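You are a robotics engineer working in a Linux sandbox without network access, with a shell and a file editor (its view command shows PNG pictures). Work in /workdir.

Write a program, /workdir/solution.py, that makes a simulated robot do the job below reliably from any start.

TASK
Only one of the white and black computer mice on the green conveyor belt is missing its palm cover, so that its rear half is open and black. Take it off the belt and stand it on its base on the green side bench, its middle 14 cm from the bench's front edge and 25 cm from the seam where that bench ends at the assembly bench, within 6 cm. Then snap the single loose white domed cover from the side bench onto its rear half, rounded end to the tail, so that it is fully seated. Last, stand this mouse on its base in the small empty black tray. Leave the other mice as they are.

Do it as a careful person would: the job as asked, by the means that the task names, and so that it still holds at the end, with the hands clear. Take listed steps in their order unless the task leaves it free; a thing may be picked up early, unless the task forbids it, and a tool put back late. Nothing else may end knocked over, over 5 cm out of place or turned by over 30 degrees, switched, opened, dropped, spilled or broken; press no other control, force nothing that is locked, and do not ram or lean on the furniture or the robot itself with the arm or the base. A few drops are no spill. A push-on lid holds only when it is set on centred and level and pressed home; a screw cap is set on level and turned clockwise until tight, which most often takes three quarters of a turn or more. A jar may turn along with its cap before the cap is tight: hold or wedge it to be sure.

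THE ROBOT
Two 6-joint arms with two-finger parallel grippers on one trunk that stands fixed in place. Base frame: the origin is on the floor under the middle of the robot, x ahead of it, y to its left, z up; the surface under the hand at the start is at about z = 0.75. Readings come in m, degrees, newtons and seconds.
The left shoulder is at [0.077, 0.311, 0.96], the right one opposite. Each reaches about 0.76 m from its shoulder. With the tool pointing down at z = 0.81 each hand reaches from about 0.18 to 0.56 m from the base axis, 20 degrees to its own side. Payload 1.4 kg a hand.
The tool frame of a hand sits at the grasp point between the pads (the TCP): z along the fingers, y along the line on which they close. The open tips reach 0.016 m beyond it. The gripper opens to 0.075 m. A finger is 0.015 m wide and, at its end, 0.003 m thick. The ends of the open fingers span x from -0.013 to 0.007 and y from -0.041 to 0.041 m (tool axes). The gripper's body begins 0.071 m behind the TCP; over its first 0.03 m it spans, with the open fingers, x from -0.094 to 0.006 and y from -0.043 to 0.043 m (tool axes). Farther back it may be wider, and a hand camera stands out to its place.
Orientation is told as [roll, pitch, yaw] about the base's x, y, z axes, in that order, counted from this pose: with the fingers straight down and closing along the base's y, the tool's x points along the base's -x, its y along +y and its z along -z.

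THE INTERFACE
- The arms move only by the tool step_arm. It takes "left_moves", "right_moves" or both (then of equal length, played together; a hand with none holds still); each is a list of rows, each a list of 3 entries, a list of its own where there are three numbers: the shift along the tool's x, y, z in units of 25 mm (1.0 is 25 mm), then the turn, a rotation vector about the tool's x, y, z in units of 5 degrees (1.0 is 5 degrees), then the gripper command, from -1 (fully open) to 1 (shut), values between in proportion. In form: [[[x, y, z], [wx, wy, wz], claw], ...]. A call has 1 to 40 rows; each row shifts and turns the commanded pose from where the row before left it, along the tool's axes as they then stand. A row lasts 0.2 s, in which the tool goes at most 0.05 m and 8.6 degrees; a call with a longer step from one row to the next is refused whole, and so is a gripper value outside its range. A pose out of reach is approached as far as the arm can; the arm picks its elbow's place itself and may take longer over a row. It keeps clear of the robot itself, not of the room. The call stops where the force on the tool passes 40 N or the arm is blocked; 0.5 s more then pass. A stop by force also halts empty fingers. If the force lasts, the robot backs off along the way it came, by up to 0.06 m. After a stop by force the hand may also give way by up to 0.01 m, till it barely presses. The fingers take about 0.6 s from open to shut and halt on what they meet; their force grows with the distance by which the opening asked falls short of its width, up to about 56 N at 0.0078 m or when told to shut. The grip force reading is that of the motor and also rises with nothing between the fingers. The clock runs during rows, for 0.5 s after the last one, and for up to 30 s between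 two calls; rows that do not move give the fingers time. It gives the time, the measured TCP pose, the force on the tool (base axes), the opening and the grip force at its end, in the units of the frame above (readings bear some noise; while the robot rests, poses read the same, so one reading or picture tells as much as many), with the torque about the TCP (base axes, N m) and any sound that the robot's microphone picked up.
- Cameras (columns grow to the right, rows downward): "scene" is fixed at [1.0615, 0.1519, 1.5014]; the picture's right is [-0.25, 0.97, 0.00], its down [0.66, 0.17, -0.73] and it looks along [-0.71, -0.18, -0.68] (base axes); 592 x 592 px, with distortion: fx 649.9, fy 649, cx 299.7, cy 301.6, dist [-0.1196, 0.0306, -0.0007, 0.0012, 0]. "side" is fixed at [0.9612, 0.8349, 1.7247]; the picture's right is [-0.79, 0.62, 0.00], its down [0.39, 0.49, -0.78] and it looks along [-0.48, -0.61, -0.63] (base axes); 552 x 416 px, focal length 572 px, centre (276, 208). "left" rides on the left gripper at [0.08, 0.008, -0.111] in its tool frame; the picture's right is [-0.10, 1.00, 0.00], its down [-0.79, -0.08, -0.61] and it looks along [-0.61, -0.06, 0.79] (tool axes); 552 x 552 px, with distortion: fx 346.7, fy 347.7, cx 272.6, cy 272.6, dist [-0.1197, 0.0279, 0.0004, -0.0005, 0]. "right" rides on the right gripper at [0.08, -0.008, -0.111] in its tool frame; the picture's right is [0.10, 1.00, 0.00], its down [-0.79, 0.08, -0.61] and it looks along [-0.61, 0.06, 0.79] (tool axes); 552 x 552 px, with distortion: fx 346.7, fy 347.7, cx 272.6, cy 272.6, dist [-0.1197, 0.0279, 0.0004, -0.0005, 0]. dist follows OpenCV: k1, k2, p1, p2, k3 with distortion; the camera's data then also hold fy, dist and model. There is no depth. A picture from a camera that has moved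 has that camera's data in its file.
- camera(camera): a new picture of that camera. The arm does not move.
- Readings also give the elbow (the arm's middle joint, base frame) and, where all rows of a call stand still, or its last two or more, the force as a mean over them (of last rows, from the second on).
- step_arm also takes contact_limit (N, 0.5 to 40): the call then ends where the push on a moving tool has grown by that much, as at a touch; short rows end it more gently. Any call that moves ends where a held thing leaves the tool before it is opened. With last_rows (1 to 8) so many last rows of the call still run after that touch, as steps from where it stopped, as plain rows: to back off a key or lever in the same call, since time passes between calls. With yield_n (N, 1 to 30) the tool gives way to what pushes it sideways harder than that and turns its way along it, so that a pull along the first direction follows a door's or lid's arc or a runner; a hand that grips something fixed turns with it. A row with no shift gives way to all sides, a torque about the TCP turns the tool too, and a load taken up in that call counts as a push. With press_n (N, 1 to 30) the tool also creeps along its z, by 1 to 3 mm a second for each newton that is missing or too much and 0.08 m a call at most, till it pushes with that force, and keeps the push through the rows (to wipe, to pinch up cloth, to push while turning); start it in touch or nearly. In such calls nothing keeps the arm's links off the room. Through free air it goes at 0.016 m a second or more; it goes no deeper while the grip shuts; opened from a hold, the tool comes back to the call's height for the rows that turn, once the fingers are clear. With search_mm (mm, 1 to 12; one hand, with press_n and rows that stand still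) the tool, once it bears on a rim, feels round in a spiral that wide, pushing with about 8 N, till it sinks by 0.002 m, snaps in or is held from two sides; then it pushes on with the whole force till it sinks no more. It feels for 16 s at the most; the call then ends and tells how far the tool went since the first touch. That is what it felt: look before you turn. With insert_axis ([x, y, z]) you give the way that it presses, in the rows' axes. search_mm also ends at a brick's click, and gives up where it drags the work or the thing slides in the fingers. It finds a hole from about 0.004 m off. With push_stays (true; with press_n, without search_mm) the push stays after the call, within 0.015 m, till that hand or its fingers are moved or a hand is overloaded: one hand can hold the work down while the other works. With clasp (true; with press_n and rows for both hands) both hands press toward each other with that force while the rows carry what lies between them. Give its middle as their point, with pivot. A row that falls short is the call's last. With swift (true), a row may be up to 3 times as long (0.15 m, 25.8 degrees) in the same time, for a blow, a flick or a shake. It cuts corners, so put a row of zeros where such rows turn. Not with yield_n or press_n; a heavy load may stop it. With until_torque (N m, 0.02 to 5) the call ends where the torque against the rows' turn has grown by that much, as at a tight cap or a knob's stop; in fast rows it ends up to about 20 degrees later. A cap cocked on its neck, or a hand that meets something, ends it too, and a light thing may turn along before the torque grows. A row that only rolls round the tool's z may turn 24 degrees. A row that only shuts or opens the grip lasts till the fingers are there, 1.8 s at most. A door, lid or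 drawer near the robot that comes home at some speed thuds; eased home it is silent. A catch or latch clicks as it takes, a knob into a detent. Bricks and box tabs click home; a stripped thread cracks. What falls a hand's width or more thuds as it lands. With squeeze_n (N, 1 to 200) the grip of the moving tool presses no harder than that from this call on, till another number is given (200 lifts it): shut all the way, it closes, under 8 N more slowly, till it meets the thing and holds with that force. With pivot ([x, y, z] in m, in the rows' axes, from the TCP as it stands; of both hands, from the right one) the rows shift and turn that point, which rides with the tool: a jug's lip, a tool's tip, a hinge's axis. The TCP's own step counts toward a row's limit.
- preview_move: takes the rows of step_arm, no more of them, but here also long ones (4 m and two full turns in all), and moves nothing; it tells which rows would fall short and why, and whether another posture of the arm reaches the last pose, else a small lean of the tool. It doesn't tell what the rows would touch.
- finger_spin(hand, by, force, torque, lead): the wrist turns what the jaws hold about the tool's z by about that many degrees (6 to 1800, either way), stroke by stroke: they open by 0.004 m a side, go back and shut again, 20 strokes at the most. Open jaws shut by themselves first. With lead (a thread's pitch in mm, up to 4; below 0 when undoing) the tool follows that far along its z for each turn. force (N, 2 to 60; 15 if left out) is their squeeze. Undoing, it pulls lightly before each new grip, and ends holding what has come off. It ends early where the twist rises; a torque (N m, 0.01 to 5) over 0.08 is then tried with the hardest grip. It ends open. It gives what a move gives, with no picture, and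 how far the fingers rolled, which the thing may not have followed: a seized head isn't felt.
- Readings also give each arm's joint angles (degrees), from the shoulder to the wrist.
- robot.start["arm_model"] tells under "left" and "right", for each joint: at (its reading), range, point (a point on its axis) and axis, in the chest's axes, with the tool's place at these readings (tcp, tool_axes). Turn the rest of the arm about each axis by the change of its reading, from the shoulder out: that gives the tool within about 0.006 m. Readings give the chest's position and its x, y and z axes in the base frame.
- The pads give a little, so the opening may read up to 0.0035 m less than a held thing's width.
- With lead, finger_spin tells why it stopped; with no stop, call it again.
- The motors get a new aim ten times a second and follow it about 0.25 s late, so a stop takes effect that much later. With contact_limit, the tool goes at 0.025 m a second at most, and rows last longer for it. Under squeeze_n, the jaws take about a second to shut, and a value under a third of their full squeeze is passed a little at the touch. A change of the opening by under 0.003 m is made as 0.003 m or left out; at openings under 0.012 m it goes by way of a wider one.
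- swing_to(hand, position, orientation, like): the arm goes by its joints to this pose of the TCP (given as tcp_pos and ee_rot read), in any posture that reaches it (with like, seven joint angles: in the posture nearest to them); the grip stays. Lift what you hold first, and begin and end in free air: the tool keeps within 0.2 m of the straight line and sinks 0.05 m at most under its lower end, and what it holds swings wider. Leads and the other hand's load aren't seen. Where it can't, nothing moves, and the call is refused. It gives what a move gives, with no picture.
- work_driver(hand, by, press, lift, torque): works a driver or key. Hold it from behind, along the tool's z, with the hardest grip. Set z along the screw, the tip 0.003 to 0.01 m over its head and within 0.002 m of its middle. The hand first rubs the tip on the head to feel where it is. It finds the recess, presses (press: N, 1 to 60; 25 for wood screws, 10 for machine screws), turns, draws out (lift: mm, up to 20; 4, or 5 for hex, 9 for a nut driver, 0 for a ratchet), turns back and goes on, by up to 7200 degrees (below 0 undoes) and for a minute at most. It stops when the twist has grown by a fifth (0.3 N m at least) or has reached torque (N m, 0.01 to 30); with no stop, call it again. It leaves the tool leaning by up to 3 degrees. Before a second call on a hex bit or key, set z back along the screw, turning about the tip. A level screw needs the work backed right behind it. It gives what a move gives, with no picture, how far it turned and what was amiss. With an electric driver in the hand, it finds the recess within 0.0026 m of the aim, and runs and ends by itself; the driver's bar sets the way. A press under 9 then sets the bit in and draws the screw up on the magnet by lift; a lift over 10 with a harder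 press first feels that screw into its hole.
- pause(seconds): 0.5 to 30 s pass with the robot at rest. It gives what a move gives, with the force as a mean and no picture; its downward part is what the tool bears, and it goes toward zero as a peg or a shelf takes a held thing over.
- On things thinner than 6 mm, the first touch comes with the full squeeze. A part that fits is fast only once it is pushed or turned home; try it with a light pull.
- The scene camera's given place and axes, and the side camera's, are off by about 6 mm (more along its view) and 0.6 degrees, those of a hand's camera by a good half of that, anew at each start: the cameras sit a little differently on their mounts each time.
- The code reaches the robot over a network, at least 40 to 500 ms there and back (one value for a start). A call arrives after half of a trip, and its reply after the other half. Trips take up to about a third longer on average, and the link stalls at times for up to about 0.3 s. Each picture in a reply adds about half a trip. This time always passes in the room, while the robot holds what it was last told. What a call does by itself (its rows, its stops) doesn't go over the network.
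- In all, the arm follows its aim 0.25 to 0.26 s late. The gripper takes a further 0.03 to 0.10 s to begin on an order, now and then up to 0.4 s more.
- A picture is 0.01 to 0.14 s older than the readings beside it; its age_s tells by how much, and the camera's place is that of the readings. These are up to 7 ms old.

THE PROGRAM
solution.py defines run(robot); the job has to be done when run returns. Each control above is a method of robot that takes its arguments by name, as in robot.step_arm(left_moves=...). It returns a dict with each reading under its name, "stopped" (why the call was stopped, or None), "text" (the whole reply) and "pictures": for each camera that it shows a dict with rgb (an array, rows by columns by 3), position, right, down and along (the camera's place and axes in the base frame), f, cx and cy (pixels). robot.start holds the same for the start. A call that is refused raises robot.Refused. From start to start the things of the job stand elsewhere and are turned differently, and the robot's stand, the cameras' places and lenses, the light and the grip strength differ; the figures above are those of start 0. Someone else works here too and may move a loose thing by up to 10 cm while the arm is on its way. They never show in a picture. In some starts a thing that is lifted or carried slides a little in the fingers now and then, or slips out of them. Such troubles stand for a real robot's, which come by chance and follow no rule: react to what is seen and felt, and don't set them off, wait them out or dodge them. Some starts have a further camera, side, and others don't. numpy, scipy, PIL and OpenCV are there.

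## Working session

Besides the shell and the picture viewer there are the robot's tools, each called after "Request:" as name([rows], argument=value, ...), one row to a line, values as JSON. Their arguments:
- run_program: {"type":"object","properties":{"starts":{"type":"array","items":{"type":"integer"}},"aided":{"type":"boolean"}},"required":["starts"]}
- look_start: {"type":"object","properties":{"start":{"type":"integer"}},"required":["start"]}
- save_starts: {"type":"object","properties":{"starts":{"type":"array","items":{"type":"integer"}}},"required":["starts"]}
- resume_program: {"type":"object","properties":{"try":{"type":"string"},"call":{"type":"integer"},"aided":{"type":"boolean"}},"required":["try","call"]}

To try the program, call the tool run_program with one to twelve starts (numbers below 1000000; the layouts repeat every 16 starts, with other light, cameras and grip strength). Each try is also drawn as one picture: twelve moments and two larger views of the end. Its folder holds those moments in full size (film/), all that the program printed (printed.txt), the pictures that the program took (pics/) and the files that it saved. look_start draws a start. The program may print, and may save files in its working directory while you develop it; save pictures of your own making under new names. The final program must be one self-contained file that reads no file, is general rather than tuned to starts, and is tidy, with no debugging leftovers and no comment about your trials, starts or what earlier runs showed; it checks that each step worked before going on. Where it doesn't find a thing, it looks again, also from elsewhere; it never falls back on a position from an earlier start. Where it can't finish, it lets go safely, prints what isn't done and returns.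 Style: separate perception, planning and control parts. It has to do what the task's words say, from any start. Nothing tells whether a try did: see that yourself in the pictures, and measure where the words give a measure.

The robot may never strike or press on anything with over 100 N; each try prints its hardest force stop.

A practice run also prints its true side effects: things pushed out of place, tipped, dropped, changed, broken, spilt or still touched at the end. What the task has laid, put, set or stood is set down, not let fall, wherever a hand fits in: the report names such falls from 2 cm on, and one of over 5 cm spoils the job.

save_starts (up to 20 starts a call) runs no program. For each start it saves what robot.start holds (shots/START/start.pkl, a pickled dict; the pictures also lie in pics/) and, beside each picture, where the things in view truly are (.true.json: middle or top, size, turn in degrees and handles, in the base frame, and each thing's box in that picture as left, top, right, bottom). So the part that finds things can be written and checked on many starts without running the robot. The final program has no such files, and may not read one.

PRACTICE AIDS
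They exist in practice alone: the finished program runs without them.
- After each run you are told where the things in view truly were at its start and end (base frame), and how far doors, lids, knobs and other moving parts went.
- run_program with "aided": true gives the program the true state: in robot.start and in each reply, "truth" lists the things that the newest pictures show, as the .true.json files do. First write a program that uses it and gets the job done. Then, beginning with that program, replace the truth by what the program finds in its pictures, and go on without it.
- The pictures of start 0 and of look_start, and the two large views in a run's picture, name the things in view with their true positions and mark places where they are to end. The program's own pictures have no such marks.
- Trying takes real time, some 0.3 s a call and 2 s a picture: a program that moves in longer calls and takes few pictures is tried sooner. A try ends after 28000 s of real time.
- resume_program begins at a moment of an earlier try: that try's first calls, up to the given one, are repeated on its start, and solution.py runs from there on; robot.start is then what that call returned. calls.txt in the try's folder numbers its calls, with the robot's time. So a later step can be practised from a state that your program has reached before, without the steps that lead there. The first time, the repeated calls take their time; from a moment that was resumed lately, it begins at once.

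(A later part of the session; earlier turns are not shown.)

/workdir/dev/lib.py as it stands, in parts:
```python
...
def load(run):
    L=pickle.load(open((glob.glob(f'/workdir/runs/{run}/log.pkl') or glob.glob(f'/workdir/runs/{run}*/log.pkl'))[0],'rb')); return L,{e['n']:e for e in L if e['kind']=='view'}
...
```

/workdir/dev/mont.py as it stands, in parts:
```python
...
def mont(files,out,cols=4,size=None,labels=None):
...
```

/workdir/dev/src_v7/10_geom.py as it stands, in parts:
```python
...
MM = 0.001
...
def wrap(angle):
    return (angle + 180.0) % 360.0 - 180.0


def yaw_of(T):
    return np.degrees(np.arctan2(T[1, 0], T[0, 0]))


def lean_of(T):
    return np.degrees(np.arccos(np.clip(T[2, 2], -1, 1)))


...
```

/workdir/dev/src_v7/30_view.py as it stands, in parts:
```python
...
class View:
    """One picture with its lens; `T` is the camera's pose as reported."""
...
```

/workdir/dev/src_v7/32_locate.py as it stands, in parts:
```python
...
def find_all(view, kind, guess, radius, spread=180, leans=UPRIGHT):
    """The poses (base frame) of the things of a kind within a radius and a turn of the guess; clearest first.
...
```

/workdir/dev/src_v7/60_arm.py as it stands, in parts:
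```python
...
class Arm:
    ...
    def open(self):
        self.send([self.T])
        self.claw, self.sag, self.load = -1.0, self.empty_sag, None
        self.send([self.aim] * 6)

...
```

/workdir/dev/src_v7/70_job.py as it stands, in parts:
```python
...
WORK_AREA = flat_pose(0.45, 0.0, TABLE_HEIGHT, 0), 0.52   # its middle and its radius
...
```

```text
truly, at the start (base frame, m): loose-covered mouse middle [0.597, 0.141, 0.772], turned -150.0 degrees; side bench top [0.34, 0.08, 0.75], turned -90.0 degrees; black tray top [0.317, -0.334, 0.754], turned -41.0 degrees; bag of light guides middle [0.355, 0.5, 0.798], turned -90.0 degrees; black parts tray middle [0.317, -0.334, 0.76], turned -41.0 degrees; white palm cover middle [0.34, -0.07, 0.762], turned -90.0 degrees; left mouse button middle [0.554, 0.639, 0.78], turned to -0.0 degrees (shut 0.0, open 1.0); frosted light guide middle [0.515, -0.215, 0.757], turned -81.0 degrees; frosted light guide middle [0.53, -0.238, 0.759], turned 0.0 degrees; frosted light guide middle [0.545, -0.239, 0.758], turned -134.0 degrees; frosted light guide middle [0.548, -0.251, 0.76], turned -110.0 degrees; frosted light guide middle [0.555, -0.264, 0.77], turned -180.0 degrees; frosted light guide middle [0.543, -0.225, 0.752], turned -157.0 degrees; right mouse button middle [0.562, 0.674, 0.78], turned to -0.0 degrees (shut 0.0, open 1.0); frosted light guide middle [0.556, -0.268, 0.761], turned -111.0 degrees; right mouse button middle [0.574, 0.318, 0.78], turned to -0.0 degrees (shut 0.0, open 1.0)
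truly, at the end (base frame, m): loose-covered mouse middle [0.597, 0.141, 0.772], turned -150.0 degrees; side bench top [0.34, 0.08, 0.75], turned -90.0 degrees; black tray top [0.317, -0.334, 0.754], turned -41.0 degrees; bag of light guides middle [0.355, 0.5, 0.798], turned -90.0 degrees; black parts tray middle [0.317, -0.334, 0.76], turned -41.0 degrees; right mouse button middle [0.574, 0.318, 0.78], turned to -0.0 degrees (shut 0.0, open 1.0); scroll wheel middle [0.566, 0.3, 0.777], turned to -0.0 degrees (shut 0.0, open 360.0); frosted light guide middle [0.53, -0.238, 0.759], turned 0.0 degrees; frosted light guide middle [0.556, -0.268, 0.761], turned -111.0 degrees; frosted light guide middle [0.555, -0.264, 0.77], turned -180.0 degrees; frosted light guide middle [0.548, -0.251, 0.76], turned -110.0 degrees; frosted light guide middle [0.562, -0.274, 0.754], turned -131.0 degrees; frosted light guide middle [0.57, -0.275, 0.762], turned -8.0 degrees; frosted light guide middle [0.515, -0.215, 0.757], turned -81.0 degrees; left mouse button middle [0.574, 0.282, 0.78], turned to -0.0 degrees (shut 0.0, open 1.0); yellow speed button middle [0.591, 0.3, 0.787], slid to -0.0 (shut 0.0, open 0.001)
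truly, parts that move: left mouse button turns from 0 (shut) to 1 (open) degrees: -0 at the start, -0 to -0 on the way, -0 at the end; right mouse button turns from 0 (shut) to 1 (open) degrees: -0 at the start, -0 to -0 on the way, -0 at the end; right mouse button turns from 0 (shut) to 1 (open) degrees: -0 at the start, -0 to -0 on the way, -0 at the end; left mouse button turns from 0 (shut) to 1 (open) degrees: -0 at the start, -0 to -0 on the way, -0 at the end; scroll wheel turns from 0 (shut) to 360 (open) degrees: -0 at the start, -0 to -0 on the way, -0 at the end; left mouse button turns from 0 (shut) to 1 (open) degrees: -0 at the start, -0 to -0 on the way, -0 at the end; yellow thumb button slides from 0 (shut) to 1 (open) mm: -0 at the start, -0 to -0 on the way, -0 at the end; scroll wheel turns from 0 (shut) to 360 (open) degrees: -0 at the start, -0 to -0 on the way, -0 at the end
Looking again, because the open mouse is not where it was
Looking again, because the open mouse is not where it was
Looking again, because the open mouse is not where it was
Looking again, because the open mouse is not where it was
Looking again, because the open mouse is not where it was
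Looking again, because the open mouse is not where it was
Looking again, because the open mouse is not where it was
Looking again, because the open mouse is not where it was
Looking again, because the open mouse is not where it was
Looking again, because the open mouse is not where it was
Not done: standing the mouse on the side bench; laying the cover on the mouse; snapping the cover home; standing the mouse in the tray

start 442500: the program ran to its end; ended at 574 s after 177 calls; force stops 0; side effects: none; picture: runs/042_start442500/film.png
truly, at the start (base frame, m): loose-covered mouse middle [0.577, 0.2, 0.772], turned -74.0 degrees; side bench top [0.34, 0.13, 0.75], turned -90.0 degrees; black tray top [0.292, -0.299, 0.754], turned 143.0 degrees; bag of light guides middle [0.355, 0.55, 0.798], turned -90.0 degrees; white palm cover middle [0.34, -0.02, 0.762], turned -90.0 degrees; black parts tray middle [0.292, -0.299, 0.76], turned 143.0 degrees; frosted light guide middle [0.515, -0.165, 0.757], turned -81.0 degrees; frosted light guide middle [0.53, -0.188, 0.759], turned 0.0 degrees; frosted light guide middle [0.543, -0.175, 0.752], turned -157.0 degrees; frosted light guide middle [0.545, -0.189, 0.758], turned -134.0 degrees; frosted light guide middle [0.548, -0.201, 0.76], turned -110.0 degrees; frosted light guide middle [0.555, -0.214, 0.77], turned -180.0 degrees; frosted light guide middle [0.556, -0.218, 0.761], turned -111.0 degrees; frosted light guide middle [0.57, -0.202, 0.767], turned 52.0 degrees; left mouse button middle [0.554, 0.689, 0.78], turned to -0.0 degrees (shut 0.0, open 1.0); frosted light guide middle [0.562, -0.224, 0.754], turned -131.0 degrees
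truly, at the end (base frame, m): loose-covered mouse middle [0.336, 0.154, 0.769], turned -143.0 degrees; side bench top [0.34, 0.13, 0.75], turned -90.0 degrees; black tray top [0.292, -0.299, 0.754], turned 143.0 degrees; bag of light guides middle [0.355, 0.55, 0.798], turned -90.0 degrees; black parts tray middle [0.292, -0.299, 0.76], turned 143.0 degrees; right mouse button middle [0.334, 0.186, 0.777], turned to -0.0 degrees (shut 0.0, open 1.0); scroll wheel middle [0.315, 0.181, 0.774], turned to -0.0 degrees (shut 0.0, open 360.0); right mouse button middle [0.574, 0.368, 0.78], turned to -0.0 degrees (shut 0.0, open 1.0); scroll wheel middle [0.566, 0.35, 0.777], turned to -0.0 degrees (shut 0.0, open 360.0); left mouse button middle [0.305, 0.164, 0.777], turned to -0.0 degrees (shut 0.0, open 1.0); yellow speed button middle [0.33, 0.161, 0.784], slid to -0.0 (shut 0.0, open 0.001); left mouse button middle [0.574, 0.332, 0.78], turned to -0.0 degrees (shut 0.0, open 1.0); yellow speed button middle [0.591, 0.35, 0.787], slid to -0.0 (shut 0.0, open 0.001); frosted light guide middle [0.342, 0.145, 0.778], turned -143.0 degrees; yellow thumb button middle [0.304, 0.145, 0.772], slid to -0.0 (shut 0.0, open 0.001); finished mouse middle [0.601, 0.35, 0.772], turned -90.0 degrees
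truly, parts that move: left mouse button turns from 0 (shut) to 1 (open) degrees: -0 at the start, -0 to -0 on the way, -0 at the end; right mouse button turns from 0 (shut) to 1 (open) degrees: -0 at the start, -0 to -0 on the way, -0 at the end; scroll wheel turns from 0 (shut) to 360 (open) degrees: -0 at the start, -0 to -0 on the way, -0 at the end; left mouse button turns from 0 (shut) to 1 (open) degrees: -0 at the start, -0 to -0 on the way, -0 at the end; yellow speed button slides from 0 (shut) to 1 (open) mm: -0 at the start, -0 to -0 on the way, -0 at the end; left mouse button turns from 0 (shut) to 1 (open) degrees: -0 at the start, -0 to -0 on the way, -0 at the end; yellow thumb button slides from 0 (shut) to 1 (open) mm: -0 at the start, -0 to 0.9 on the way, -0 at the end; scroll wheel turns from 0 (shut) to 360 (open) degrees: -0 at the start, -0 to -0 on the way, -0 at the end
Looking again, because the left arm was stopped
Looking again, because no hand can take the cover
Looking again, because no hand can take the cover
Looking again, because no hand can take the cover
Looking again, because no hand can take the cover
Looking again, because no hand can take the cover
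Looking again, because no hand can take the cover
Looking again, because no hand can take the cover
Looking again, because no hand can take the cover
Looking again, because no hand can take the cover
Not done: laying the cover on the mouse; snapping the cover home; standing the mouse in the tray

start 360645: the program ran to its end; ended at 272 s after 167 calls; force stops 0; side effects: none; picture: runs/042_start360645/film.png
truly, at the start (base frame, m): loose-covered mouse middle [0.636, 0.129, 0.772], turned -155.0 degrees; side bench top [0.34, 0.08, 0.75], turned -90.0 degrees; black tray top [0.35, -0.358, 0.754], turned -168.0 degrees; bag of light guides middle [0.355, 0.5, 0.798], turned -90.0 degrees; white palm cover middle [0.34, -0.07, 0.762], turned -90.0 degrees; left mouse button middle [0.554, 0.639, 0.78], turned to -0.0 degrees (shut 0.0, open 1.0); scroll wheel middle [0.55, 0.659, 0.777], turned to -0.0 degrees (shut 0.0, open 360.0); black parts tray middle [0.35, -0.358, 0.76], turned -168.0 degrees; right mouse button middle [0.574, 0.318, 0.78], turned to -0.0 degrees (shut 0.0, open 1.0); right mouse button middle [0.562, 0.674, 0.78], turned to -0.0 degrees (shut 0.0, open 1.0); scroll wheel middle [0.566, 0.3, 0.777], turned to -0.0 degrees (shut 0.0, open 360.0); finished mouse middle [0.584, 0.65, 0.772], turned -104.0 degrees; yellow speed button middle [0.591, 0.3, 0.787], slid to -0.0 (shut 0.0, open 0.001); left mouse button middle [0.574, 0.282, 0.78], turned to -0.0 degrees (shut 0.0, open 1.0); frosted light guide middle [0.515, -0.215, 0.757], turned -81.0 degrees; finished mouse middle [0.601, 0.3, 0.772], turned -90.0 degrees
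truly, at the end (base frame, m): loose-covered mouse middle [0.356, -0.356, 0.773], turned 12.0 degrees; side bench top [0.34, 0.08, 0.75], turned -90.0 degrees; black tray top [0.35, -0.358, 0.754], turned -168.0 degrees; bag of light guides middle [0.355, 0.5, 0.798], turned -90.0 degrees; right mouse button middle [0.343, -0.386, 0.781], turned to -0.0 degrees (shut 0.0, open 1.0); yellow speed button middle [0.358, -0.366, 0.788], slid to -0.0 (shut 0.0, open 0.001); scroll wheel middle [0.363, -0.39, 0.778], turned to 0.0 degrees (shut 0.0, open 360.0); left mouse button middle [0.379, -0.378, 0.781], turned to -0.0 degrees (shut 0.0, open 1.0); frosted light guide middle [0.353, -0.346, 0.782], turned 12.0 degrees; yellow thumb button middle [0.388, -0.362, 0.776], slid to -0.0 (shut 0.0, open 0.001); white palm cover middle [0.348, -0.319, 0.778], turned 12.0 degrees; black parts tray middle [0.35, -0.358, 0.76], turned -168.0 degrees; right mouse button middle [0.574, 0.318, 0.78], turned to -0.0 degrees (shut 0.0, open 1.0); scroll wheel middle [0.566, 0.3, 0.777], turned to -0.0 degrees (shut 0.0, open 360.0); frosted light guide middle [0.53, -0.238, 0.759], turned 0.0 degrees; frosted light guide middle [0.556, -0.268, 0.761], turned -111.0 degrees
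truly, parts that move: left mouse button turns from 0 (shut) to 1 (open) degrees: -0 at the start, -0 to -0 on the way, -0 at the end; scroll wheel turns from 0 (shut) to 360 (open) degrees: -0 at the start, -0 to -0 on the way, -0 at the end; right mouse button turns from 0 (shut) to 1 (open) degrees: -0 at the start, -0 to -0 on the way, -0 at the end; right mouse button turns from 0 (shut) to 1 (open) degrees: -0 at the start, -0 to -0 on the way, -0 at the end; scroll wheel turns from 0 (shut) to 360 (open) degrees: -0 at the start, -0 to -0 on the way, -0 at the end; yellow speed button slides from 0 (shut) to 1 (open) mm: -0 at the start, -0 to -0 on the way, -0 at the end; left mouse button turns from 0 (shut) to 1 (open) degrees: -0 at the start, -0 to -0 on the way, -0 at the end; left mouse button turns from 0 (shut) to 1 (open) degrees: -0 at the start, -0 to -0 on the way, -0 at the end
Done.

start 546518: the program ran to its end; ended at 258 s after 160 calls; force stops 0; side effects: none; picture: runs/042_start546518/film.png
truly, at the start (base frame, m): loose-covered mouse middle [0.694, 0.196, 0.772], turned 77.0 degrees; side bench top [0.39, 0.13, 0.75], turned -90.0 degrees; black tray top [0.414, -0.223, 0.754], turned 88.0 degrees; bag of light guides middle [0.405, 0.551, 0.798], turned -90.0 degrees; white palm cover middle [0.39, -0.02, 0.762], turned -90.0 degrees; black parts tray middle [0.414, -0.223, 0.76], turned 88.0 degrees; frosted light guide middle [0.565, -0.165, 0.757], turned -81.0 degrees; frosted light guide middle [0.58, -0.188, 0.759], turned 0.0 degrees; frosted light guide middle [0.593, -0.175, 0.752], turned -157.0 degrees; frosted light guide middle [0.595, -0.189, 0.758], turned -134.0 degrees; left mouse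 button middle [0.608, 0.026, 0.78], turned to -0.0 degrees (shut 0.0, open 1.0); frosted light guide middle [0.598, -0.201, 0.76], turned -110.0 degrees; scroll wheel middle [0.605, 0.046, 0.777], turned to -0.0 degrees (shut 0.0, open 360.0); yellow thumb button middle [0.618, 0.01, 0.775], slid to -0.0 (shut 0.0, open 0.001); frosted light guide middle [0.605, -0.214, 0.77], turned -179.0 degrees; frosted light guide middle [0.606, -0.218, 0.761], turned -111.0 degrees
truly, at the end (base frame, m): loose-covered mouse middle [0.413, -0.222, 0.773], turned 96.0 degrees; side bench top [0.39, 0.13, 0.75], turned -90.0 degrees; black tray top [0.414, -0.223, 0.754], turned 88.0 degrees; bag of light guides middle [0.405, 0.551, 0.798], turned -90.0 degrees; white palm cover middle [0.375, -0.226, 0.778], turned 96.0 degrees; frosted light guide middle [0.403, -0.223, 0.782], turned 96.0 degrees; yellow speed button middle [0.423, -0.221, 0.788], slid to -0.0 (shut 0.0, open 0.001); right mouse button middle [0.441, -0.238, 0.781], turned to -0.0 degrees (shut 0.0, open 1.0); black parts tray middle [0.414, -0.223, 0.76], turned 88.0 degrees; scroll wheel middle [0.448, -0.219, 0.778], turned to -0.0 degrees (shut 0.0, open 360.0); left mouse button middle [0.438, -0.201, 0.781], turned to -0.0 degrees (shut 0.0, open 1.0); yellow thumb button middle [0.422, -0.19, 0.776], slid to -0.0 (shut 0.0, open 0.001); scroll wheel middle [0.616, 0.35, 0.777], turned to -0.0 degrees (shut 0.0, open 360.0); right mouse button middle [0.624, 0.368, 0.78], turned to -0.0 degrees (shut 0.0, open 1.0); left mouse button middle [0.624, 0.332, 0.78], turned to -0.0 degrees (shut 0.0, open 1.0); yellow speed button middle [0.641, 0.35, 0.787], slid to -0.0 (shut 0.0, open 0.001)
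truly, parts that move: left mouse button turns from 0 (shut) to 1 (open) degrees: -0 at the start, -0 to -0 on the way, -0 at the end; scroll wheel turns from 0 (shut) to 360 (open) degrees: -0 at the start, -0 to -0 on the way, -0 at the end; yellow thumb button slides from 0 (shut) to 1 (open) mm: -0 at the start, -0 to -0 on the way, -0 at the end; right mouse button turns from 0 (shut) to 1 (open) degrees: -0 at the start, -0 to -0 on the way, -0 at the end; yellow speed button slides from 0 (shut) to 1 (open) mm: -0 at the start, -0 to -0 on the way, -0 at the end; left mouse button turns from 0 (shut) to 1 (open) degrees: -0 at the start, -0 to -0 on the way, -0 at the end; right mouse button turns from 0 (shut) to 1 (open) degrees: -0 at the start, -0 to -0 on the way, -0 at the end; left mouse button turns from 0 (shut) to 1 (open) degrees: -0 at the start, -0 to -0 on the way, -0 at the end
Done.

start 739367: the program ran to its end; ended at 253 s after 156 calls; force stops 0; side effects: none; picture: runs/042_start739367/film.png
truly, at the start (base frame, m): loose-covered mouse middle [0.625, 0.195, 0.772], turned 99.0 degrees; side bench top [0.34, 0.08, 0.75], turned -90.0 degrees; black tray top [0.289, -0.324, 0.754], turned 54.0 degrees; white palm cover middle [0.34, -0.07, 0.762], turned -90.0 degrees; bag of light guides middle [0.355, 0.5, 0.798], turned -90.0 degrees; frosted light guide middle [0.515, -0.215, 0.757], turned -81.0 degrees; black parts tray middle [0.289, -0.324, 0.76], turned 54.0 degrees; frosted light guide middle [0.53, -0.238, 0.759], turned 0.0 degrees; frosted light guide middle [0.543, -0.225, 0.752], turned -157.0 degrees; frosted light guide middle [0.545, -0.239, 0.758], turned -134.0 degrees; frosted light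 guide middle [0.548, -0.251, 0.76], turned -110.0 degrees; frosted light guide middle [0.555, -0.264, 0.77], turned -180.0 degrees; left mouse button middle [0.558, -0.024, 0.78], turned to -0.0 degrees (shut 0.0, open 1.0); yellow thumb button middle [0.568, -0.04, 0.775], slid to -0.0 (shut 0.0, open 0.001); frosted light guide middle [0.556, -0.268, 0.761], turned -111.0 degrees; frosted light guide middle [0.57, -0.252, 0.767], turned 52.0 degrees
truly, at the end (base frame, m): loose-covered mouse middle [0.291, -0.323, 0.773], turned 54.0 degrees; side bench top [0.34, 0.08, 0.75], turned -90.0 degrees; black tray top [0.289, -0.324, 0.754], turned 54.0 degrees; bag of light guides middle [0.355, 0.5, 0.798], turned -90.0 degrees; right mouse button middle [0.302, -0.353, 0.781], turned to -0.0 degrees (shut 0.0, open 1.0); yellow speed button middle [0.299, -0.328, 0.788], slid to -0.0 (shut 0.0, open 0.001); scroll wheel middle [0.319, -0.343, 0.778], turned to -0.0 degrees (shut 0.0, open 360.0); frosted light guide middle [0.283, -0.316, 0.782], turned 54.0 degrees; left mouse button middle [0.323, -0.324, 0.781], turned to -0.0 degrees (shut 0.0, open 1.0); white palm cover middle [0.26, -0.3, 0.778], turned 54.0 degrees; yellow thumb button middle [0.319, -0.305, 0.776], slid to -0.0 (shut 0.0, open 0.001); black parts tray middle [0.289, -0.324, 0.76], turned 54.0 degrees; left mouse button middle [0.554, 0.639, 0.78], turned to -0.0 degrees (shut 0.0, open 1.0); right mouse button middle [0.574, 0.318, 0.78], turned to -0.0 degrees (shut 0.0, open 1.0); scroll wheel middle [0.566, 0.3, 0.777], turned to -0.0 degrees (shut 0.0, open 360.0); right mouse button middle [0.562, 0.674, 0.78], turned to -0.0 degrees (shut 0.0, open 1.0)
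truly, parts that move: left mouse button turns from 0 (shut) to 1 (open) degrees: -0 at the start, -0 to -0 on the way, -0 at the end; yellow thumb button slides from 0 (shut) to 1 (open) mm: -0 at the start, -0 to -0 on the way, -0 at the end; left mouse button turns from 0 (shut) to 1 (open) degrees: -0 at the start, -0 to -0 on the way, -0 at the end; right mouse button turns from 0 (shut) to 1 (open) degrees: -0 at the start, -0 to -0 on the way, -0 at the end; scroll wheel turns from 0 (shut) to 360 (open) degrees: -0 at the start, -0 to -0 on the way, -0 at the end; right mouse button turns from 0 (shut) to 1 (open) degrees: -0 at the start, -0 to -0 on the way, -0 at the end; left mouse button turns from 0 (shut) to 1 (open) degrees: -0 at the start, -0 to -0 on the way, -0 at the end; yellow speed button slides from 0 (shut) to 1 (open) mm: -0 at the start, -0 to -0 on the way, -0 at the end
Done.

start 825000: the program ran to its end; ended at 294 s after 154 calls; force stops 0; side effects: none; picture: runs/042_start825000/film.png
truly, at the start (base frame, m): loose-covered mouse middle [0.695, 0.179, 0.772], turned -116.0 degrees; side bench top [0.34, 0.08, 0.75], turned -90.0 degrees; black tray top [0.366, -0.364, 0.754], turned -168.0 degrees; bag of light guides middle [0.355, 0.5, 0.798], turned -90.0 degrees; white palm cover middle [0.34, -0.07, 0.762], turned -90.0 degrees; black parts tray middle [0.366, -0.364, 0.76], turned -168.0 degrees; frosted light guide middle [0.515, -0.215, 0.757], turned -81.0 degrees; frosted light guide middle [0.53, -0.238, 0.759], turned 0.0 degrees; frosted light guide middle [0.545, -0.239, 0.758], turned -134.0 degrees; frosted light guide middle [0.543, -0.225, 0.752], turned -157.0 degrees; frosted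 light guide middle [0.548, -0.251, 0.76], turned -110.0 degrees; frosted light guide middle [0.555, -0.264, 0.77], turned -180.0 degrees; frosted light guide middle [0.556, -0.268, 0.761], turned -111.0 degrees; frosted light guide middle [0.57, -0.252, 0.767], turned 52.0 degrees; left mouse button middle [0.554, 0.639, 0.78], turned to -0.0 degrees (shut 0.0, open 1.0); frosted light guide middle [0.562, -0.274, 0.754], turned -131.0 degrees
truly, at the end (base frame, m): loose-covered mouse middle [0.367, -0.367, 0.773], turned 177.0 degrees; side bench top [0.34, 0.08, 0.75], turned -90.0 degrees; black tray top [0.366, -0.364, 0.754], turned -168.0 degrees; bag of light guides middle [0.355, 0.5, 0.798], turned -90.0 degrees; white palm cover middle [0.365, -0.405, 0.778], turned 177.0 degrees; frosted light guide middle [0.366, -0.378, 0.782], turned 177.0 degrees; yellow speed button middle [0.367, -0.357, 0.788], slid to -0.0 (shut 0.0, open 0.001); yellow thumb button middle [0.337, -0.353, 0.776], slid to -0.0 (shut 0.0, open 0.001); left mouse button middle [0.35, -0.339, 0.781], turned to -0.0 degrees (shut 0.0, open 1.0); scroll wheel middle [0.369, -0.332, 0.778], turned to 0.0 degrees (shut 0.0, open 360.0); right mouse button middle [0.386, -0.341, 0.781], turned to -0.0 degrees (shut 0.0, open 1.0); black parts tray middle [0.366, -0.364, 0.76], turned -168.0 degrees; left mouse button middle [0.554, 0.639, 0.78], turned to -0.0 degrees (shut 0.0, open 1.0); yellow thumb button middle [0.564, 0.623, 0.775], slid to -0.0 (shut 0.0, open 0.001); scroll wheel middle [0.55, 0.659, 0.777], turned to -0.0 degrees (shut 0.0, open 360.0); frosted light guide middle [0.53, -0.238, 0.759], turned 0.0 degrees
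truly, parts that move: left mouse button turns from 0 (shut) to 1 (open) degrees: -0 at the start, -0 to -0 on the way, -0 at the end; yellow thumb button slides from 0 (shut) to 1 (open) mm: -0 at the start, -0 to -0 on the way, -0 at the end; scroll wheel turns from 0 (shut) to 360 (open) degrees: -0 at the start, -0 to -0 on the way, -0 at the end; yellow speed button slides from 0 (shut) to 1 (open) mm: -0 at the start, -0 to -0 on the way, -0 at the end; right mouse button turns from 0 (shut) to 1 (open) degrees: -0 at the start, -0 to -0 on the way, -0 at the end; right mouse button turns from 0 (shut) to 1 (open) degrees: -0 at the start, -0 to -0 on the way, -0 at the end; scroll wheel turns from 0 (shut) to 360 (open) degrees: -0 at the start, -0 to -0 on the way, -0 at the end; left mouse button turns from 0 (shut) to 1 (open) degrees: -0 at the start, -0 to -0 on the way, -0 at the end
Done.

start 881033: the program ran to its end; ended at 268 s after 167 calls; force stops 0; side effects: none; picture: runs/042_start881033/film.png
truly, at the start (base frame, m): loose-covered mouse middle [0.631, 0.243, 0.772], turned -82.0 degrees; side bench top [0.34, 0.13, 0.75], turned -90.0 degrees; black tray top [0.361, -0.317, 0.754], turned 162.0 degrees; bag of light guides middle [0.355, 0.55, 0.798], turned -90.0 degrees; black parts tray middle [0.361, -0.317, 0.76], turned 162.0 degrees; white palm cover middle [0.34, -0.02, 0.762], turned -90.0 degrees; frosted light guide middle [0.515, -0.165, 0.757], turned -81.0 degrees; frosted light guide middle [0.53, -0.188, 0.759], turned 0.0 degrees; frosted light guide middle [0.545, -0.189, 0.758], turned -134.0 degrees; frosted light guide middle [0.548, -0.201, 0.76], turned -110.0 degrees; frosted light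 guide middle [0.555, -0.214, 0.77], turned -180.0 degrees; frosted light guide middle [0.543, -0.175, 0.752], turned -157.0 degrees; frosted light guide middle [0.556, -0.218, 0.761], turned -111.0 degrees; frosted light guide middle [0.57, -0.202, 0.767], turned 52.0 degrees; frosted light guide middle [0.562, -0.224, 0.754], turned -131.0 degrees; frosted light guide middle [0.57, -0.225, 0.762], turned -8.0 degrees
truly, at the end (base frame, m): loose-covered mouse middle [0.36, -0.314, 0.773], turned -26.0 degrees; side bench top [0.34, 0.13, 0.75], turned -90.0 degrees; black tray top [0.361, -0.317, 0.754], turned 162.0 degrees; bag of light guides middle [0.355, 0.55, 0.798], turned -90.0 degrees; scroll wheel middle [0.345, -0.345, 0.778], turned to -0.0 degrees (shut 0.0, open 360.0); right mouse button middle [0.332, -0.33, 0.781], turned to -0.0 degrees (shut 0.0, open 1.0); left mouse button middle [0.365, -0.346, 0.781], turned to -0.0 degrees (shut 0.0, open 1.0); yellow speed button middle [0.356, -0.323, 0.788], slid to -0.0 (shut 0.0, open 0.001); yellow thumb button middle [0.382, -0.339, 0.776], slid to -0.0 (shut 0.0, open 0.001); frosted light guide middle [0.365, -0.304, 0.782], turned -26.0 degrees; black parts tray middle [0.361, -0.317, 0.76], turned 162.0 degrees; white palm cover middle [0.377, -0.279, 0.778], turned -26.0 degrees; right mouse button middle [0.574, 0.368, 0.78], turned to -0.0 degrees (shut 0.0, open 1.0); scroll wheel middle [0.566, 0.35, 0.777], turned to -0.0 degrees (shut 0.0, open 360.0); left mouse button middle [0.574, 0.332, 0.78], turned to -0.0 degrees (shut 0.0, open 1.0); yellow speed button middle [0.591, 0.35, 0.787], slid to -0.0 (shut 0.0, open 0.001)
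truly, parts that move: right mouse button turns from 0 (shut) to 1 (open) degrees: -0 at the start, -0 to -0 on the way, -0 at the end; scroll wheel turns from 0 (shut) to 360 (open) degrees: -0 at the start, -0 to -0 on the way, -0 at the end; left mouse button turns from 0 (shut) to 1 (open) degrees: -0 at the start, -0 to -0 on the way, -0 at the end; yellow speed button slides from 0 (shut) to 1 (open) mm: -0 at the start, -0 to -0 on the way, -0 at the end; left mouse button turns from 0 (shut) to 1 (open) degrees: -0 at the start, -0 to -0 on the way, -0 at the end; yellow thumb button slides from 0 (shut) to 1 (open) mm: -0 at the start, -0 to -0 on the way, -0 at the end; right mouse button turns from 0 (shut) to 1 (open) degrees: -0 at the start, -0 to -0 on the way, -0 at the end; scroll wheel turns from 0 (shut) to 360 (open) degrees: -0 at the start, -0 to -0 on the way, -0 at the end
Done.

start 489370: the program ran to its end; ended at 283 s after 186 calls; force stops 0; side effects: none; picture: runs/042_start489370/film.png
truly, at the start (base frame, m): loose-covered mouse middle [0.696, 0.188, 0.772], turned -93.0 degrees; side bench top [0.39, 0.18, 0.75], turned -90.0 degrees; black tray top [0.421, -0.154, 0.754], turned 13.0 degrees; black parts tray middle [0.421, -0.154, 0.76], turned 13.0 degrees; white palm cover middle [0.39, 0.03, 0.762], turned -90.0 degrees; frosted light guide middle [0.565, -0.115, 0.757], turned -81.0 degrees; frosted light guide middle [0.58, -0.138, 0.759], turned 0.0 degrees; frosted light guide middle [0.593, -0.125, 0.752], turned -157.0 degrees; frosted light guide middle [0.595, -0.139, 0.758], turned -134.0 degrees; frosted light guide middle [0.598, -0.151, 0.76], turned -110.0 degrees; frosted light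 guide middle [0.605, -0.164, 0.77], turned -179.0 degrees; frosted light guide middle [0.606, -0.168, 0.761], turned -111.0 degrees; frosted light guide middle [0.62, -0.152, 0.767], turned 52.0 degrees; frosted light guide middle [0.612, -0.174, 0.754], turned -131.0 degrees; frosted light guide middle [0.62, -0.174, 0.762], turned -8.0 degrees; left mouse button middle [0.608, 0.076, 0.78], turned to -0.0 degrees (shut 0.0, open 1.0)
truly, at the end (base frame, m): loose-covered mouse middle [0.425, -0.155, 0.773], turned -149.0 degrees; side bench top [0.39, 0.18, 0.75], turned -90.0 degrees; black tray top [0.421, -0.154, 0.754], turned 13.0 degrees; bag of light guides middle [0.405, 0.601, 0.798], turned -90.0 degrees; white palm cover middle [0.445, -0.188, 0.778], turned -150.0 degrees; yellow thumb button middle [0.392, -0.161, 0.776], slid to -0.0 (shut 0.0, open 0.001); frosted light guide middle [0.43, -0.165, 0.782], turned -149.0 degrees; left mouse button middle [0.395, -0.142, 0.781], turned to -0.0 degrees (shut 0.0, open 1.0); yellow speed button middle [0.42, -0.147, 0.788], slid to -0.0 (shut 0.0, open 0.001); scroll wheel middle [0.616, 0.4, 0.777], turned to -0.0 degrees (shut 0.0, open 360.0); right mouse button middle [0.624, 0.418, 0.78], turned to -0.0 degrees (shut 0.0, open 1.0); black parts tray middle [0.421, -0.154, 0.76], turned 13.0 degrees; left mouse button middle [0.624, 0.382, 0.78], turned to -0.0 degrees (shut 0.0, open 1.0); scroll wheel middle [0.407, -0.126, 0.778], turned to -0.0 degrees (shut 0.0, open 360.0); yellow speed button middle [0.641, 0.4, 0.787], slid to -0.0 (shut 0.0, open 0.001); right mouse button middle [0.427, -0.123, 0.781], turned to -0.0 degrees (shut 0.0, open 1.0)
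truly, parts that move: left mouse button turns from 0 (shut) to 1 (open) degrees: -0 at the start, -0 to -0 on the way, -0 at the end; scroll wheel turns from 0 (shut) to 360 (open) degrees: -0 at the start, -0 to -0 on the way, -0 at the end; right mouse button turns from 0 (shut) to 1 (open) degrees: -0 at the start, -0 to -0 on the way, -0 at the end; yellow speed button slides from 0 (shut) to 1 (open) mm: -0 at the start, -0 to -0 on the way, -0 at the end; yellow thumb button slides from 0 (shut) to 1 (open) mm: -0 at the start, -0 to -0 on the way, -0 at the end; scroll wheel turns from 0 (shut) to 360 (open) degrees: -0 at the start, -0 to -0 on the way, -0 at the end; right mouse button turns from 0 (shut) to 1 (open) degrees: -0 at the start, -0 to -0 on the way, -0 at the end; left mouse button turns from 0 (shut) to 1 (open) degrees: -0 at the start, -0 to -0 on the way, -0 at the end
Looking again, because the left arm was stopped
Done.

start 392539: the program ran to its end; ended at 238 s after 158 calls; force stops 0; side effects: none; picture: runs/042_start392539/film.png
truly, at the start (base frame, m): loose-covered mouse middle [0.582, 0.157, 0.772], turned -99.0 degrees; side bench top [0.34, 0.13, 0.75], turned -90.0 degrees; black tray top [0.316, -0.187, 0.754], turned 36.0 degrees; white palm cover middle [0.34, -0.02, 0.762], turned -90.0 degrees; black parts tray middle [0.316, -0.187, 0.76], turned 36.0 degrees; frosted light guide middle [0.515, -0.165, 0.757], turned -81.0 degrees; scroll wheel middle [0.548, 0.162, 0.777], turned to -0.0 degrees (shut 0.0, open 360.0); right mouse button middle [0.559, 0.179, 0.78], turned to -0.0 degrees (shut 0.0, open 1.0); left mouse button middle [0.554, 0.143, 0.78], turned to -0.0 degrees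 (shut 0.0, open 1.0); yellow speed button middle [0.573, 0.158, 0.787], slid to -0.0 (shut 0.0, open 0.001); frosted light guide middle [0.53, -0.188, 0.759], turned 0.0 degrees; frosted light guide middle [0.543, -0.175, 0.752], turned -157.0 degrees; yellow thumb button middle [0.565, 0.128, 0.775], slid to -0.0 (shut 0.0, open 0.001); frosted light guide middle [0.545, -0.189, 0.758], turned -134.0 degrees; frosted light guide middle [0.548, -0.201, 0.76], turned -110.0 degrees; left mouse button middle [0.558, 0.026, 0.78], turned to -0.0 degrees (shut 0.0, open 1.0)
truly, at the end (base frame, m): loose-covered mouse middle [0.312, -0.187, 0.773], turned -144.0 degrees; side bench top [0.34, 0.13, 0.75], turned -90.0 degrees; black tray top [0.316, -0.187, 0.754], turned 36.0 degrees; bag of light guides middle [0.355, 0.551, 0.798], turned -90.0 degrees; white palm cover middle [0.335, -0.218, 0.778], turned -143.0 degrees; frosted light guide middle [0.319, -0.196, 0.782], turned -144.0 degrees; yellow thumb button middle [0.28, -0.195, 0.776], slid to -0.0 (shut 0.0, open 0.001); yellow speed button middle [0.307, -0.179, 0.788], slid to -0.0 (shut 0.0, open 0.001); left mouse button middle [0.282, -0.176, 0.781], turned to -0.0 degrees (shut 0.0, open 1.0); black parts tray middle [0.316, -0.187, 0.76], turned 36.0 degrees; scroll wheel middle [0.292, -0.159, 0.778], turned to -0.0 degrees (shut 0.0, open 360.0); right mouse button middle [0.311, -0.155, 0.781], turned to -0.0 degrees (shut 0.0, open 1.0); right mouse button middle [0.574, 0.368, 0.78], turned to -0.0 degrees (shut 0.0, open 1.0); scroll wheel middle [0.566, 0.35, 0.777], turned to -0.0 degrees (shut 0.0, open 360.0); left mouse button middle [0.574, 0.332, 0.78], turned to -0.0 degrees (shut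 0.0, open 1.0); yellow speed button middle [0.591, 0.35, 0.787], slid to -0.0 (shut 0.0, open 0.001)
truly, parts that move: scroll wheel turns from 0 (shut) to 360 (open) degrees: -0 at the start, -0 to -0 on the way, -0 at the end; right mouse button turns from 0 (shut) to 1 (open) degrees: -0 at the start, -0 to -0 on the way, -0 at the end; left mouse button turns from 0 (shut) to 1 (open) degrees: -0 at the start, -0 to -0 on the way, -0 at the end; yellow speed button slides from 0 (shut) to 1 (open) mm: -0 at the start, -0 to -0 on the way, -0 at the end; yellow thumb button slides from 0 (shut) to 1 (open) mm: -0 at the start, -0 to -0 on the way, -0 at the end; left mouse button turns from 0 (shut) to 1 (open) degrees: -0 at the start, -0 to -0 on the way, -0 at the end; left mouse button turns from 0 (shut) to 1 (open) degrees: -0 at the start, -0 to -0 on the way, -0 at the end; right mouse button turns from 0 (shut) to 1 (open) degrees: -0 at the start, -0 to -0 on the way, -0 at the end
Done.
```

View /workdir/runs/042_start492163/film.png

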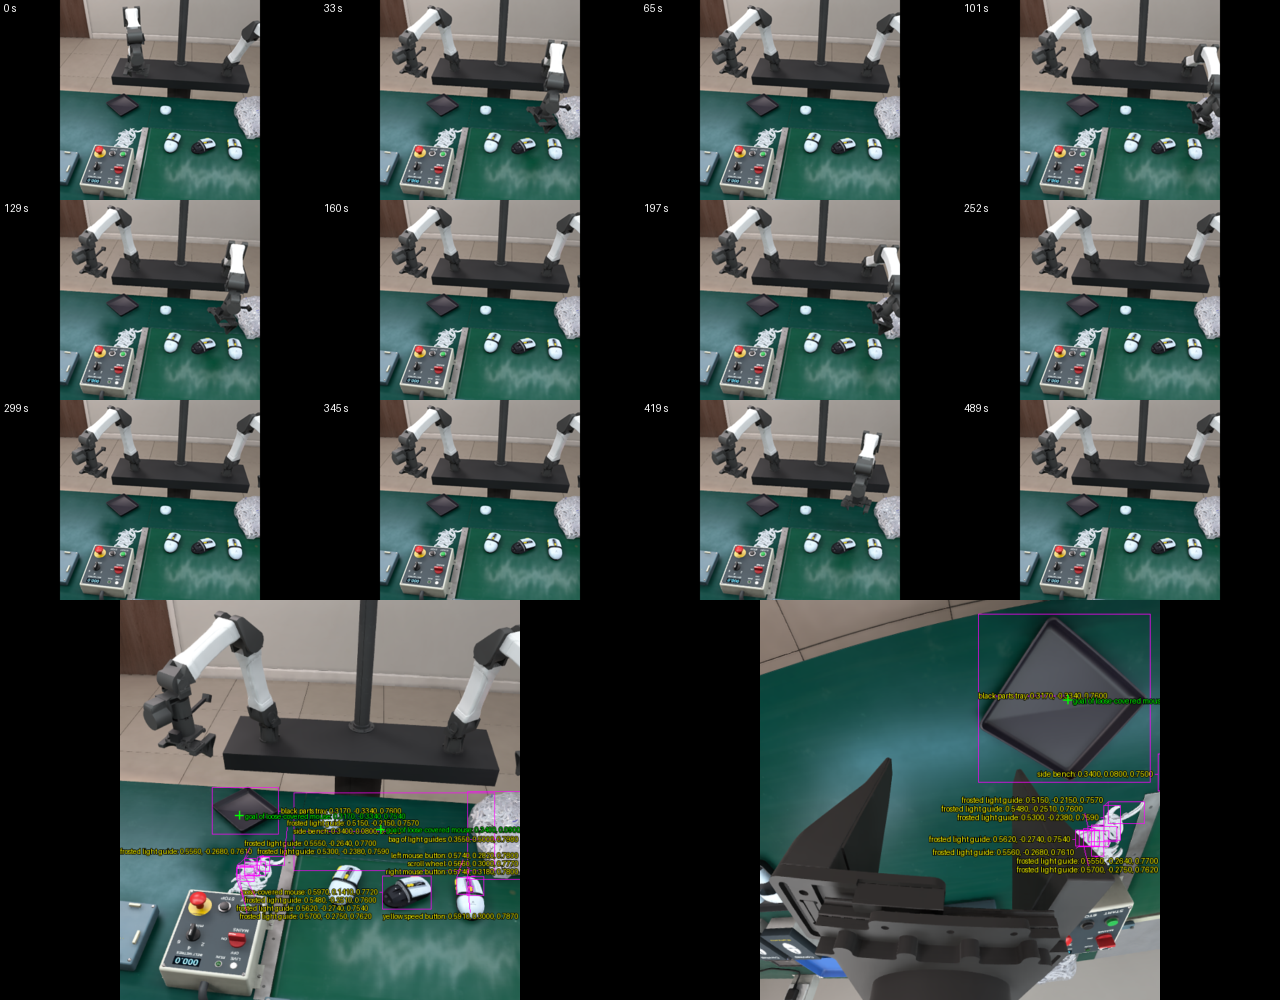

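View /workdir/runs/042_start442500/film.png

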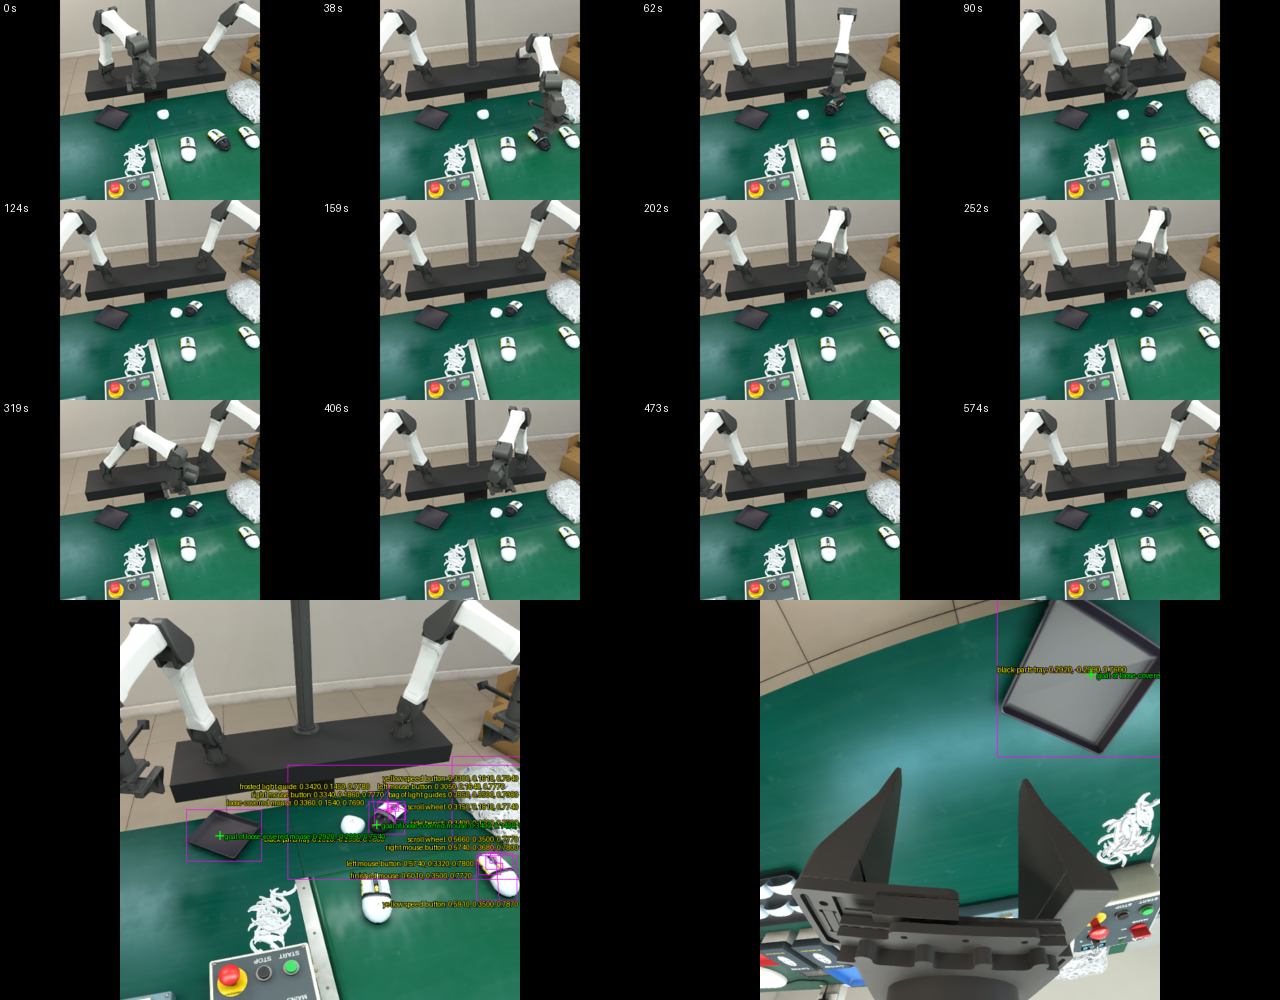

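```bash
cd /workdir/runs; ls 042_start492163 042_start492163/pics | head -60; head -30 042_start492163/calls.txt | cut -c1-150; cat ../dev/lib.py ../dev/show.py ../dev/mont.py
```

```text
042_start492163:
calls.txt
film
film.png
pics
printed.txt
solution.py

042_start492163/pics:
000_left.json
000_left.png
000_right.json
000_right.png
000_scene.json
000_scene.png
000_side.json
000_side.png
004_scene.json
004_scene.png
008_left.json
008_left.png
012_left.json
012_left.png
016_left.json
016_left.png
019_scene.json
019_scene.png
023_left.json
023_left.png
027_left.json
027_left.png
031_left.json
031_left.png
034_scene.json
034_scene.png
038_left.json
038_left.png
042_left.json
042_left.png
046_left.json
046_left.png
049_scene.json
049_scene.png
053_left.json
053_left.png
057_left.json
057_left.png
061_left.json
061_left.png
063_scene.json
063_scene.png
067_left.json
067_left.png
070_left.json
070_left.png
074_left.json
074_left.png
076_scene.json
076_scene.png
080_left.json
1 2.1 s step_arm
2 6.5 s step_arm
3 6.9 s camera
4 33.3 s step_arm
5 34.8 s step_arm
6 35.1 s camera
7 41.5 s step_arm
8 43.1 s step_arm
9 43.6 s camera
10 53.2 s step_arm
11 54.7 s step_arm
12 55.1 s camera
13 64.4 s step_arm
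14 64.8 s camera
15 81.8 s step_arm
16 83.3 s step_arm
17 83.7 s camera
18 89.8 s step_arm
19 91.3 s step_arm
20 91.7 s camera
21 100.7 s step_arm
22 102.2 s step_arm
23 102.6 s camera
24 112.3 s step_arm
25 112.7 s camera
26 128.6 s step_arm
27 130.1 s step_arm
28 130.5 s camera
29 136.8 s step_arm
30 138.3 s step_arm
import glob,pickle,json,sys,time
for f in sorted(glob.glob('/workdir/dev/src/[0-8]*.py')): exec(compile(open(f).read(),f,'exec'))
from mont import mont
np.set_printoptions(precision=2,suppress=True,linewidth=200)
def draw(view,shape,T,z=3,crop=110,im=None):
    c=view.pixels(apply(T,np.concatenate([p.points[[0,-1]] for p in shape.values()])).mean(0)*0+apply(T,[0,0,.015]))
    o=np.clip(c.astype(int)-crop,0,view.size-2*crop)
    if im is None:
        im=(255*(view.rgb[o[1]:o[1]+2*crop,o[0]:o[0]+2*crop,::-1]/255)**.7).astype(np.uint8); im=cv2.resize(im,None,fx=z,fy=z,interpolation=cv2.INTER_CUBIC)
    for r in find_edges(view,shape,T,3):
        for p,s in zip((view.pixels(apply(T,r['points']))-o+.5)*z-.5,r['strength']): cv2.circle(im,(int(round(p[0])),int(round(p[1]))),1,(0,0,255) if s>0 else (255,0,255),-1)
    return im
def truth(s):
    out={}
    for f in glob.glob(f'/workdir/shots/{s}/pics/*.true.json'):
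        for t in json.load(open(f))['things']: out.setdefault(t['name'],t)
    return out
def tool(r,h='left'): return pose(r[h+'_tcp_pos'],turn('xyz',r[h+'_ee_rot'])@DOWN)
def six(T): return np.r_[T[:3, 3] / MM, rotvec(T)].round(1)
def jac(side,q):
    T=tool_at(side,q); J=[]
    for e in np.eye(6):
        U=tool_at(side,q+.01*e); J.append(np.r_[(U[:3,3]-T[:3,3]),np.radians(rotvec(U@inv(T)))]/np.radians(.01))
    return np.array(J).T
def toview(e):
    v=View(dict(rgb=cv2.imdecode(e['rgb'],1),right=e['T'][:3,0],down=e['T'][:3,1],along=e['T'][:3,2],position=e['T'][:3,3],f=e['focal'][0],fy=e['focal'][1],cx=e['centre'][0],cy=e['centre'][1],dist=e['dist']))
    v.hidden=np.unpackbits(e['hidden'])[:v.hidden.size].reshape(v.hidden.shape); v.tool=e.get('tool'); v.n=e['n']; v.gap=e.get('gap'); v.mount=e.get('mount'); return v
def load(run):
    L=pickle.load(open((glob.glob(f'/workdir/runs/{run}/log.pkl') or glob.glob(f'/workdir/runs/{run}*/log.pkl'))[0],'rb')); return L,{e['n']:e for e in L if e['kind']=='view'}
def overlay(L,V,n,crop=None,z=1,marks=True):
    v=toview(V[n]); im=(255*(v.rgb[...,::-1]/255)**.75).astype(np.uint8).copy()
    x0,y0,x1,y1=crop or (0,0,*v.size); im=cv2.resize(im[y0:y1,x0:x1],None,fx=z,fy=z,interpolation=cv2.INTER_CUBIC)
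    if marks:
        cs,_=cv2.findContours(cv2.resize(v.hidden[y0:y1,x0:x1],None,fx=z,fy=z),cv2.RETR_LIST,cv2.CHAIN_APPROX_SIMPLE); cv2.drawContours(im,cs,-1,(255,0,0),1)
        F=[e for e in L if e['kind']=='fit' and e['n']==n]; y=36
        for sh in sorted({e['shape'] for e in F}):
            f=max([e for e in F if e['shape']==sh],key=lambda e:e['support']*min(e['count'],60))
            h=[e for e in L if e['kind'] in ('track','find') and e['n']==n and SHAPES[e['what']] is globals()[sh]]
            if h: v.hidden=np.unpackbits(h[0]['hidden'])[:v.hidden.size].reshape(v.hidden.shape)
            for r in find_edges(v,globals()[sh],f['T'],2,4):
                u=v.pixels(apply(f['T'],r['points'])); ok=(r['strength']>.1)&(abs(((u-r['found'])*r['normal']).sum(1))<1)
                for p,k in zip((u-[x0,y0]+.5)*z-.5,ok): cv2.circle(im,(int(round(p[0])),int(round(p[1]))),1,(0,255,0) if k else (0,0,255),-1)
            cv2.putText(im,'%s %.2f %d'%(sh,f['support'],f['count']),(5,y),0,.5,(0,255,255),1); y+=16
    return im
from lib import *
# usage: show.py run:n,n run:n ... [opts]
args=[a for a in sys.argv[1:] if ':' in a and '=' not in a]; opt=eval('dict(%s)'%''.join(a for a in sys.argv[1:] if '=' in a)); cols=opt.pop('cols',3); size=opt.pop('size',480); ims=[]; lab=[]
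for a in args:
    run,ns=a.split(':'); L,V=load(run)
    for n in ns.split(','):
        n=max(k for k in V if k<=int(n)); ims.append(overlay(L,V,n,**opt)); lab.append('%s:%d'%(run.split('start')[-1],n))
mont(ims,'m1.png',cols,size,lab)
import sys,cv2,numpy as np
def mont(files,out,cols=4,size=None,labels=None):
    ims=[cv2.imread(f) if isinstance(f,str) else f for f in files]
    if size: ims=[cv2.resize(i,(size,int(i.shape[0]*size/i.shape[1])),interpolation=cv2.INTER_AREA if size<i.shape[1] else cv2.INTER_CUBIC) for i in ims]
    h=max(i.shape[0] for i in ims); w=max(i.shape[1] for i in ims)
    rows=(len(ims)+cols-1)//cols
    M=np.zeros((rows*h,cols*w,3),np.uint8)
    for k,i in enumerate(ims):
        i=i.copy()
        if labels: cv2.putText(i,str(labels[k]),(5,18),0,0.6,(0,255,255),2)
        M[(k//cols)*h:(k//cols)*h+i.shape[0],(k%cols)*w:(k%cols)*w+i.shape[1]]=i
    cv2.imwrite(out,M)
```

```bash
cd /workdir/dev; export OMP_NUM_THREADS=1 OPENBLAS_NUM_THREADS=1; cat >> lib.py <<'E'
def pic(path):
    d=json.load(open(path.replace('.png','.json'))); d['rgb']=cv2.imread(path)[...,::-1]; return View(d)
def where(T): return '(%d %d %d h%d l%d)' % (*(T[:3, 3] / MM), wrap(yaw_of(T) + 90), lean_of(T))
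E
cat > t46.py <<'E'
from lib import *
p='/workdir/runs/042_start492163/pics/'
for n in ('004_scene','019_scene','034_scene'):
    v=pic(p+n+'.png')
    for k in ('mouse','open mouse','cover'): print(n,k,[where(T) for T in find_all(v,k,*WORK_AREA)])
mont([p+n+'.png' for n in ('004_scene','008_left','012_left','016_left','000_side','000_left')],'m1.png',3,520)
E
python t46.py
```

```text
004_scene mouse ['(571 -5 750 h-15 l0)', '(590 308 750 h-1 l0)']
004_scene open mouse ['(584 150 750 h-61 l0)']
004_scene cover ['(324 -58 749 h0 l0)', '(600 -15 750 h-11 l0)', '(620 310 750 h-4 l0)']
019_scene mouse ['(571 -5 750 h-15 l0)', '(590 308 750 h-1 l0)']
019_scene open mouse ['(584 150 750 h-61 l0)']
019_scene cover ['(324 -58 749 h0 l0)', '(600 -15 750 h-11 l0)', '(620 310 750 h-4 l0)']
034_scene mouse ['(571 -5 750 h-15 l0)', '(589 308 750 h-1 l0)']
034_scene open mouse ['(584 150 750 h-61 l0)']
034_scene cover ['(324 -58 749 h0 l0)', '(600 -15 750 h-11 l0)', '(620 310 750 h-4 l0)']
```

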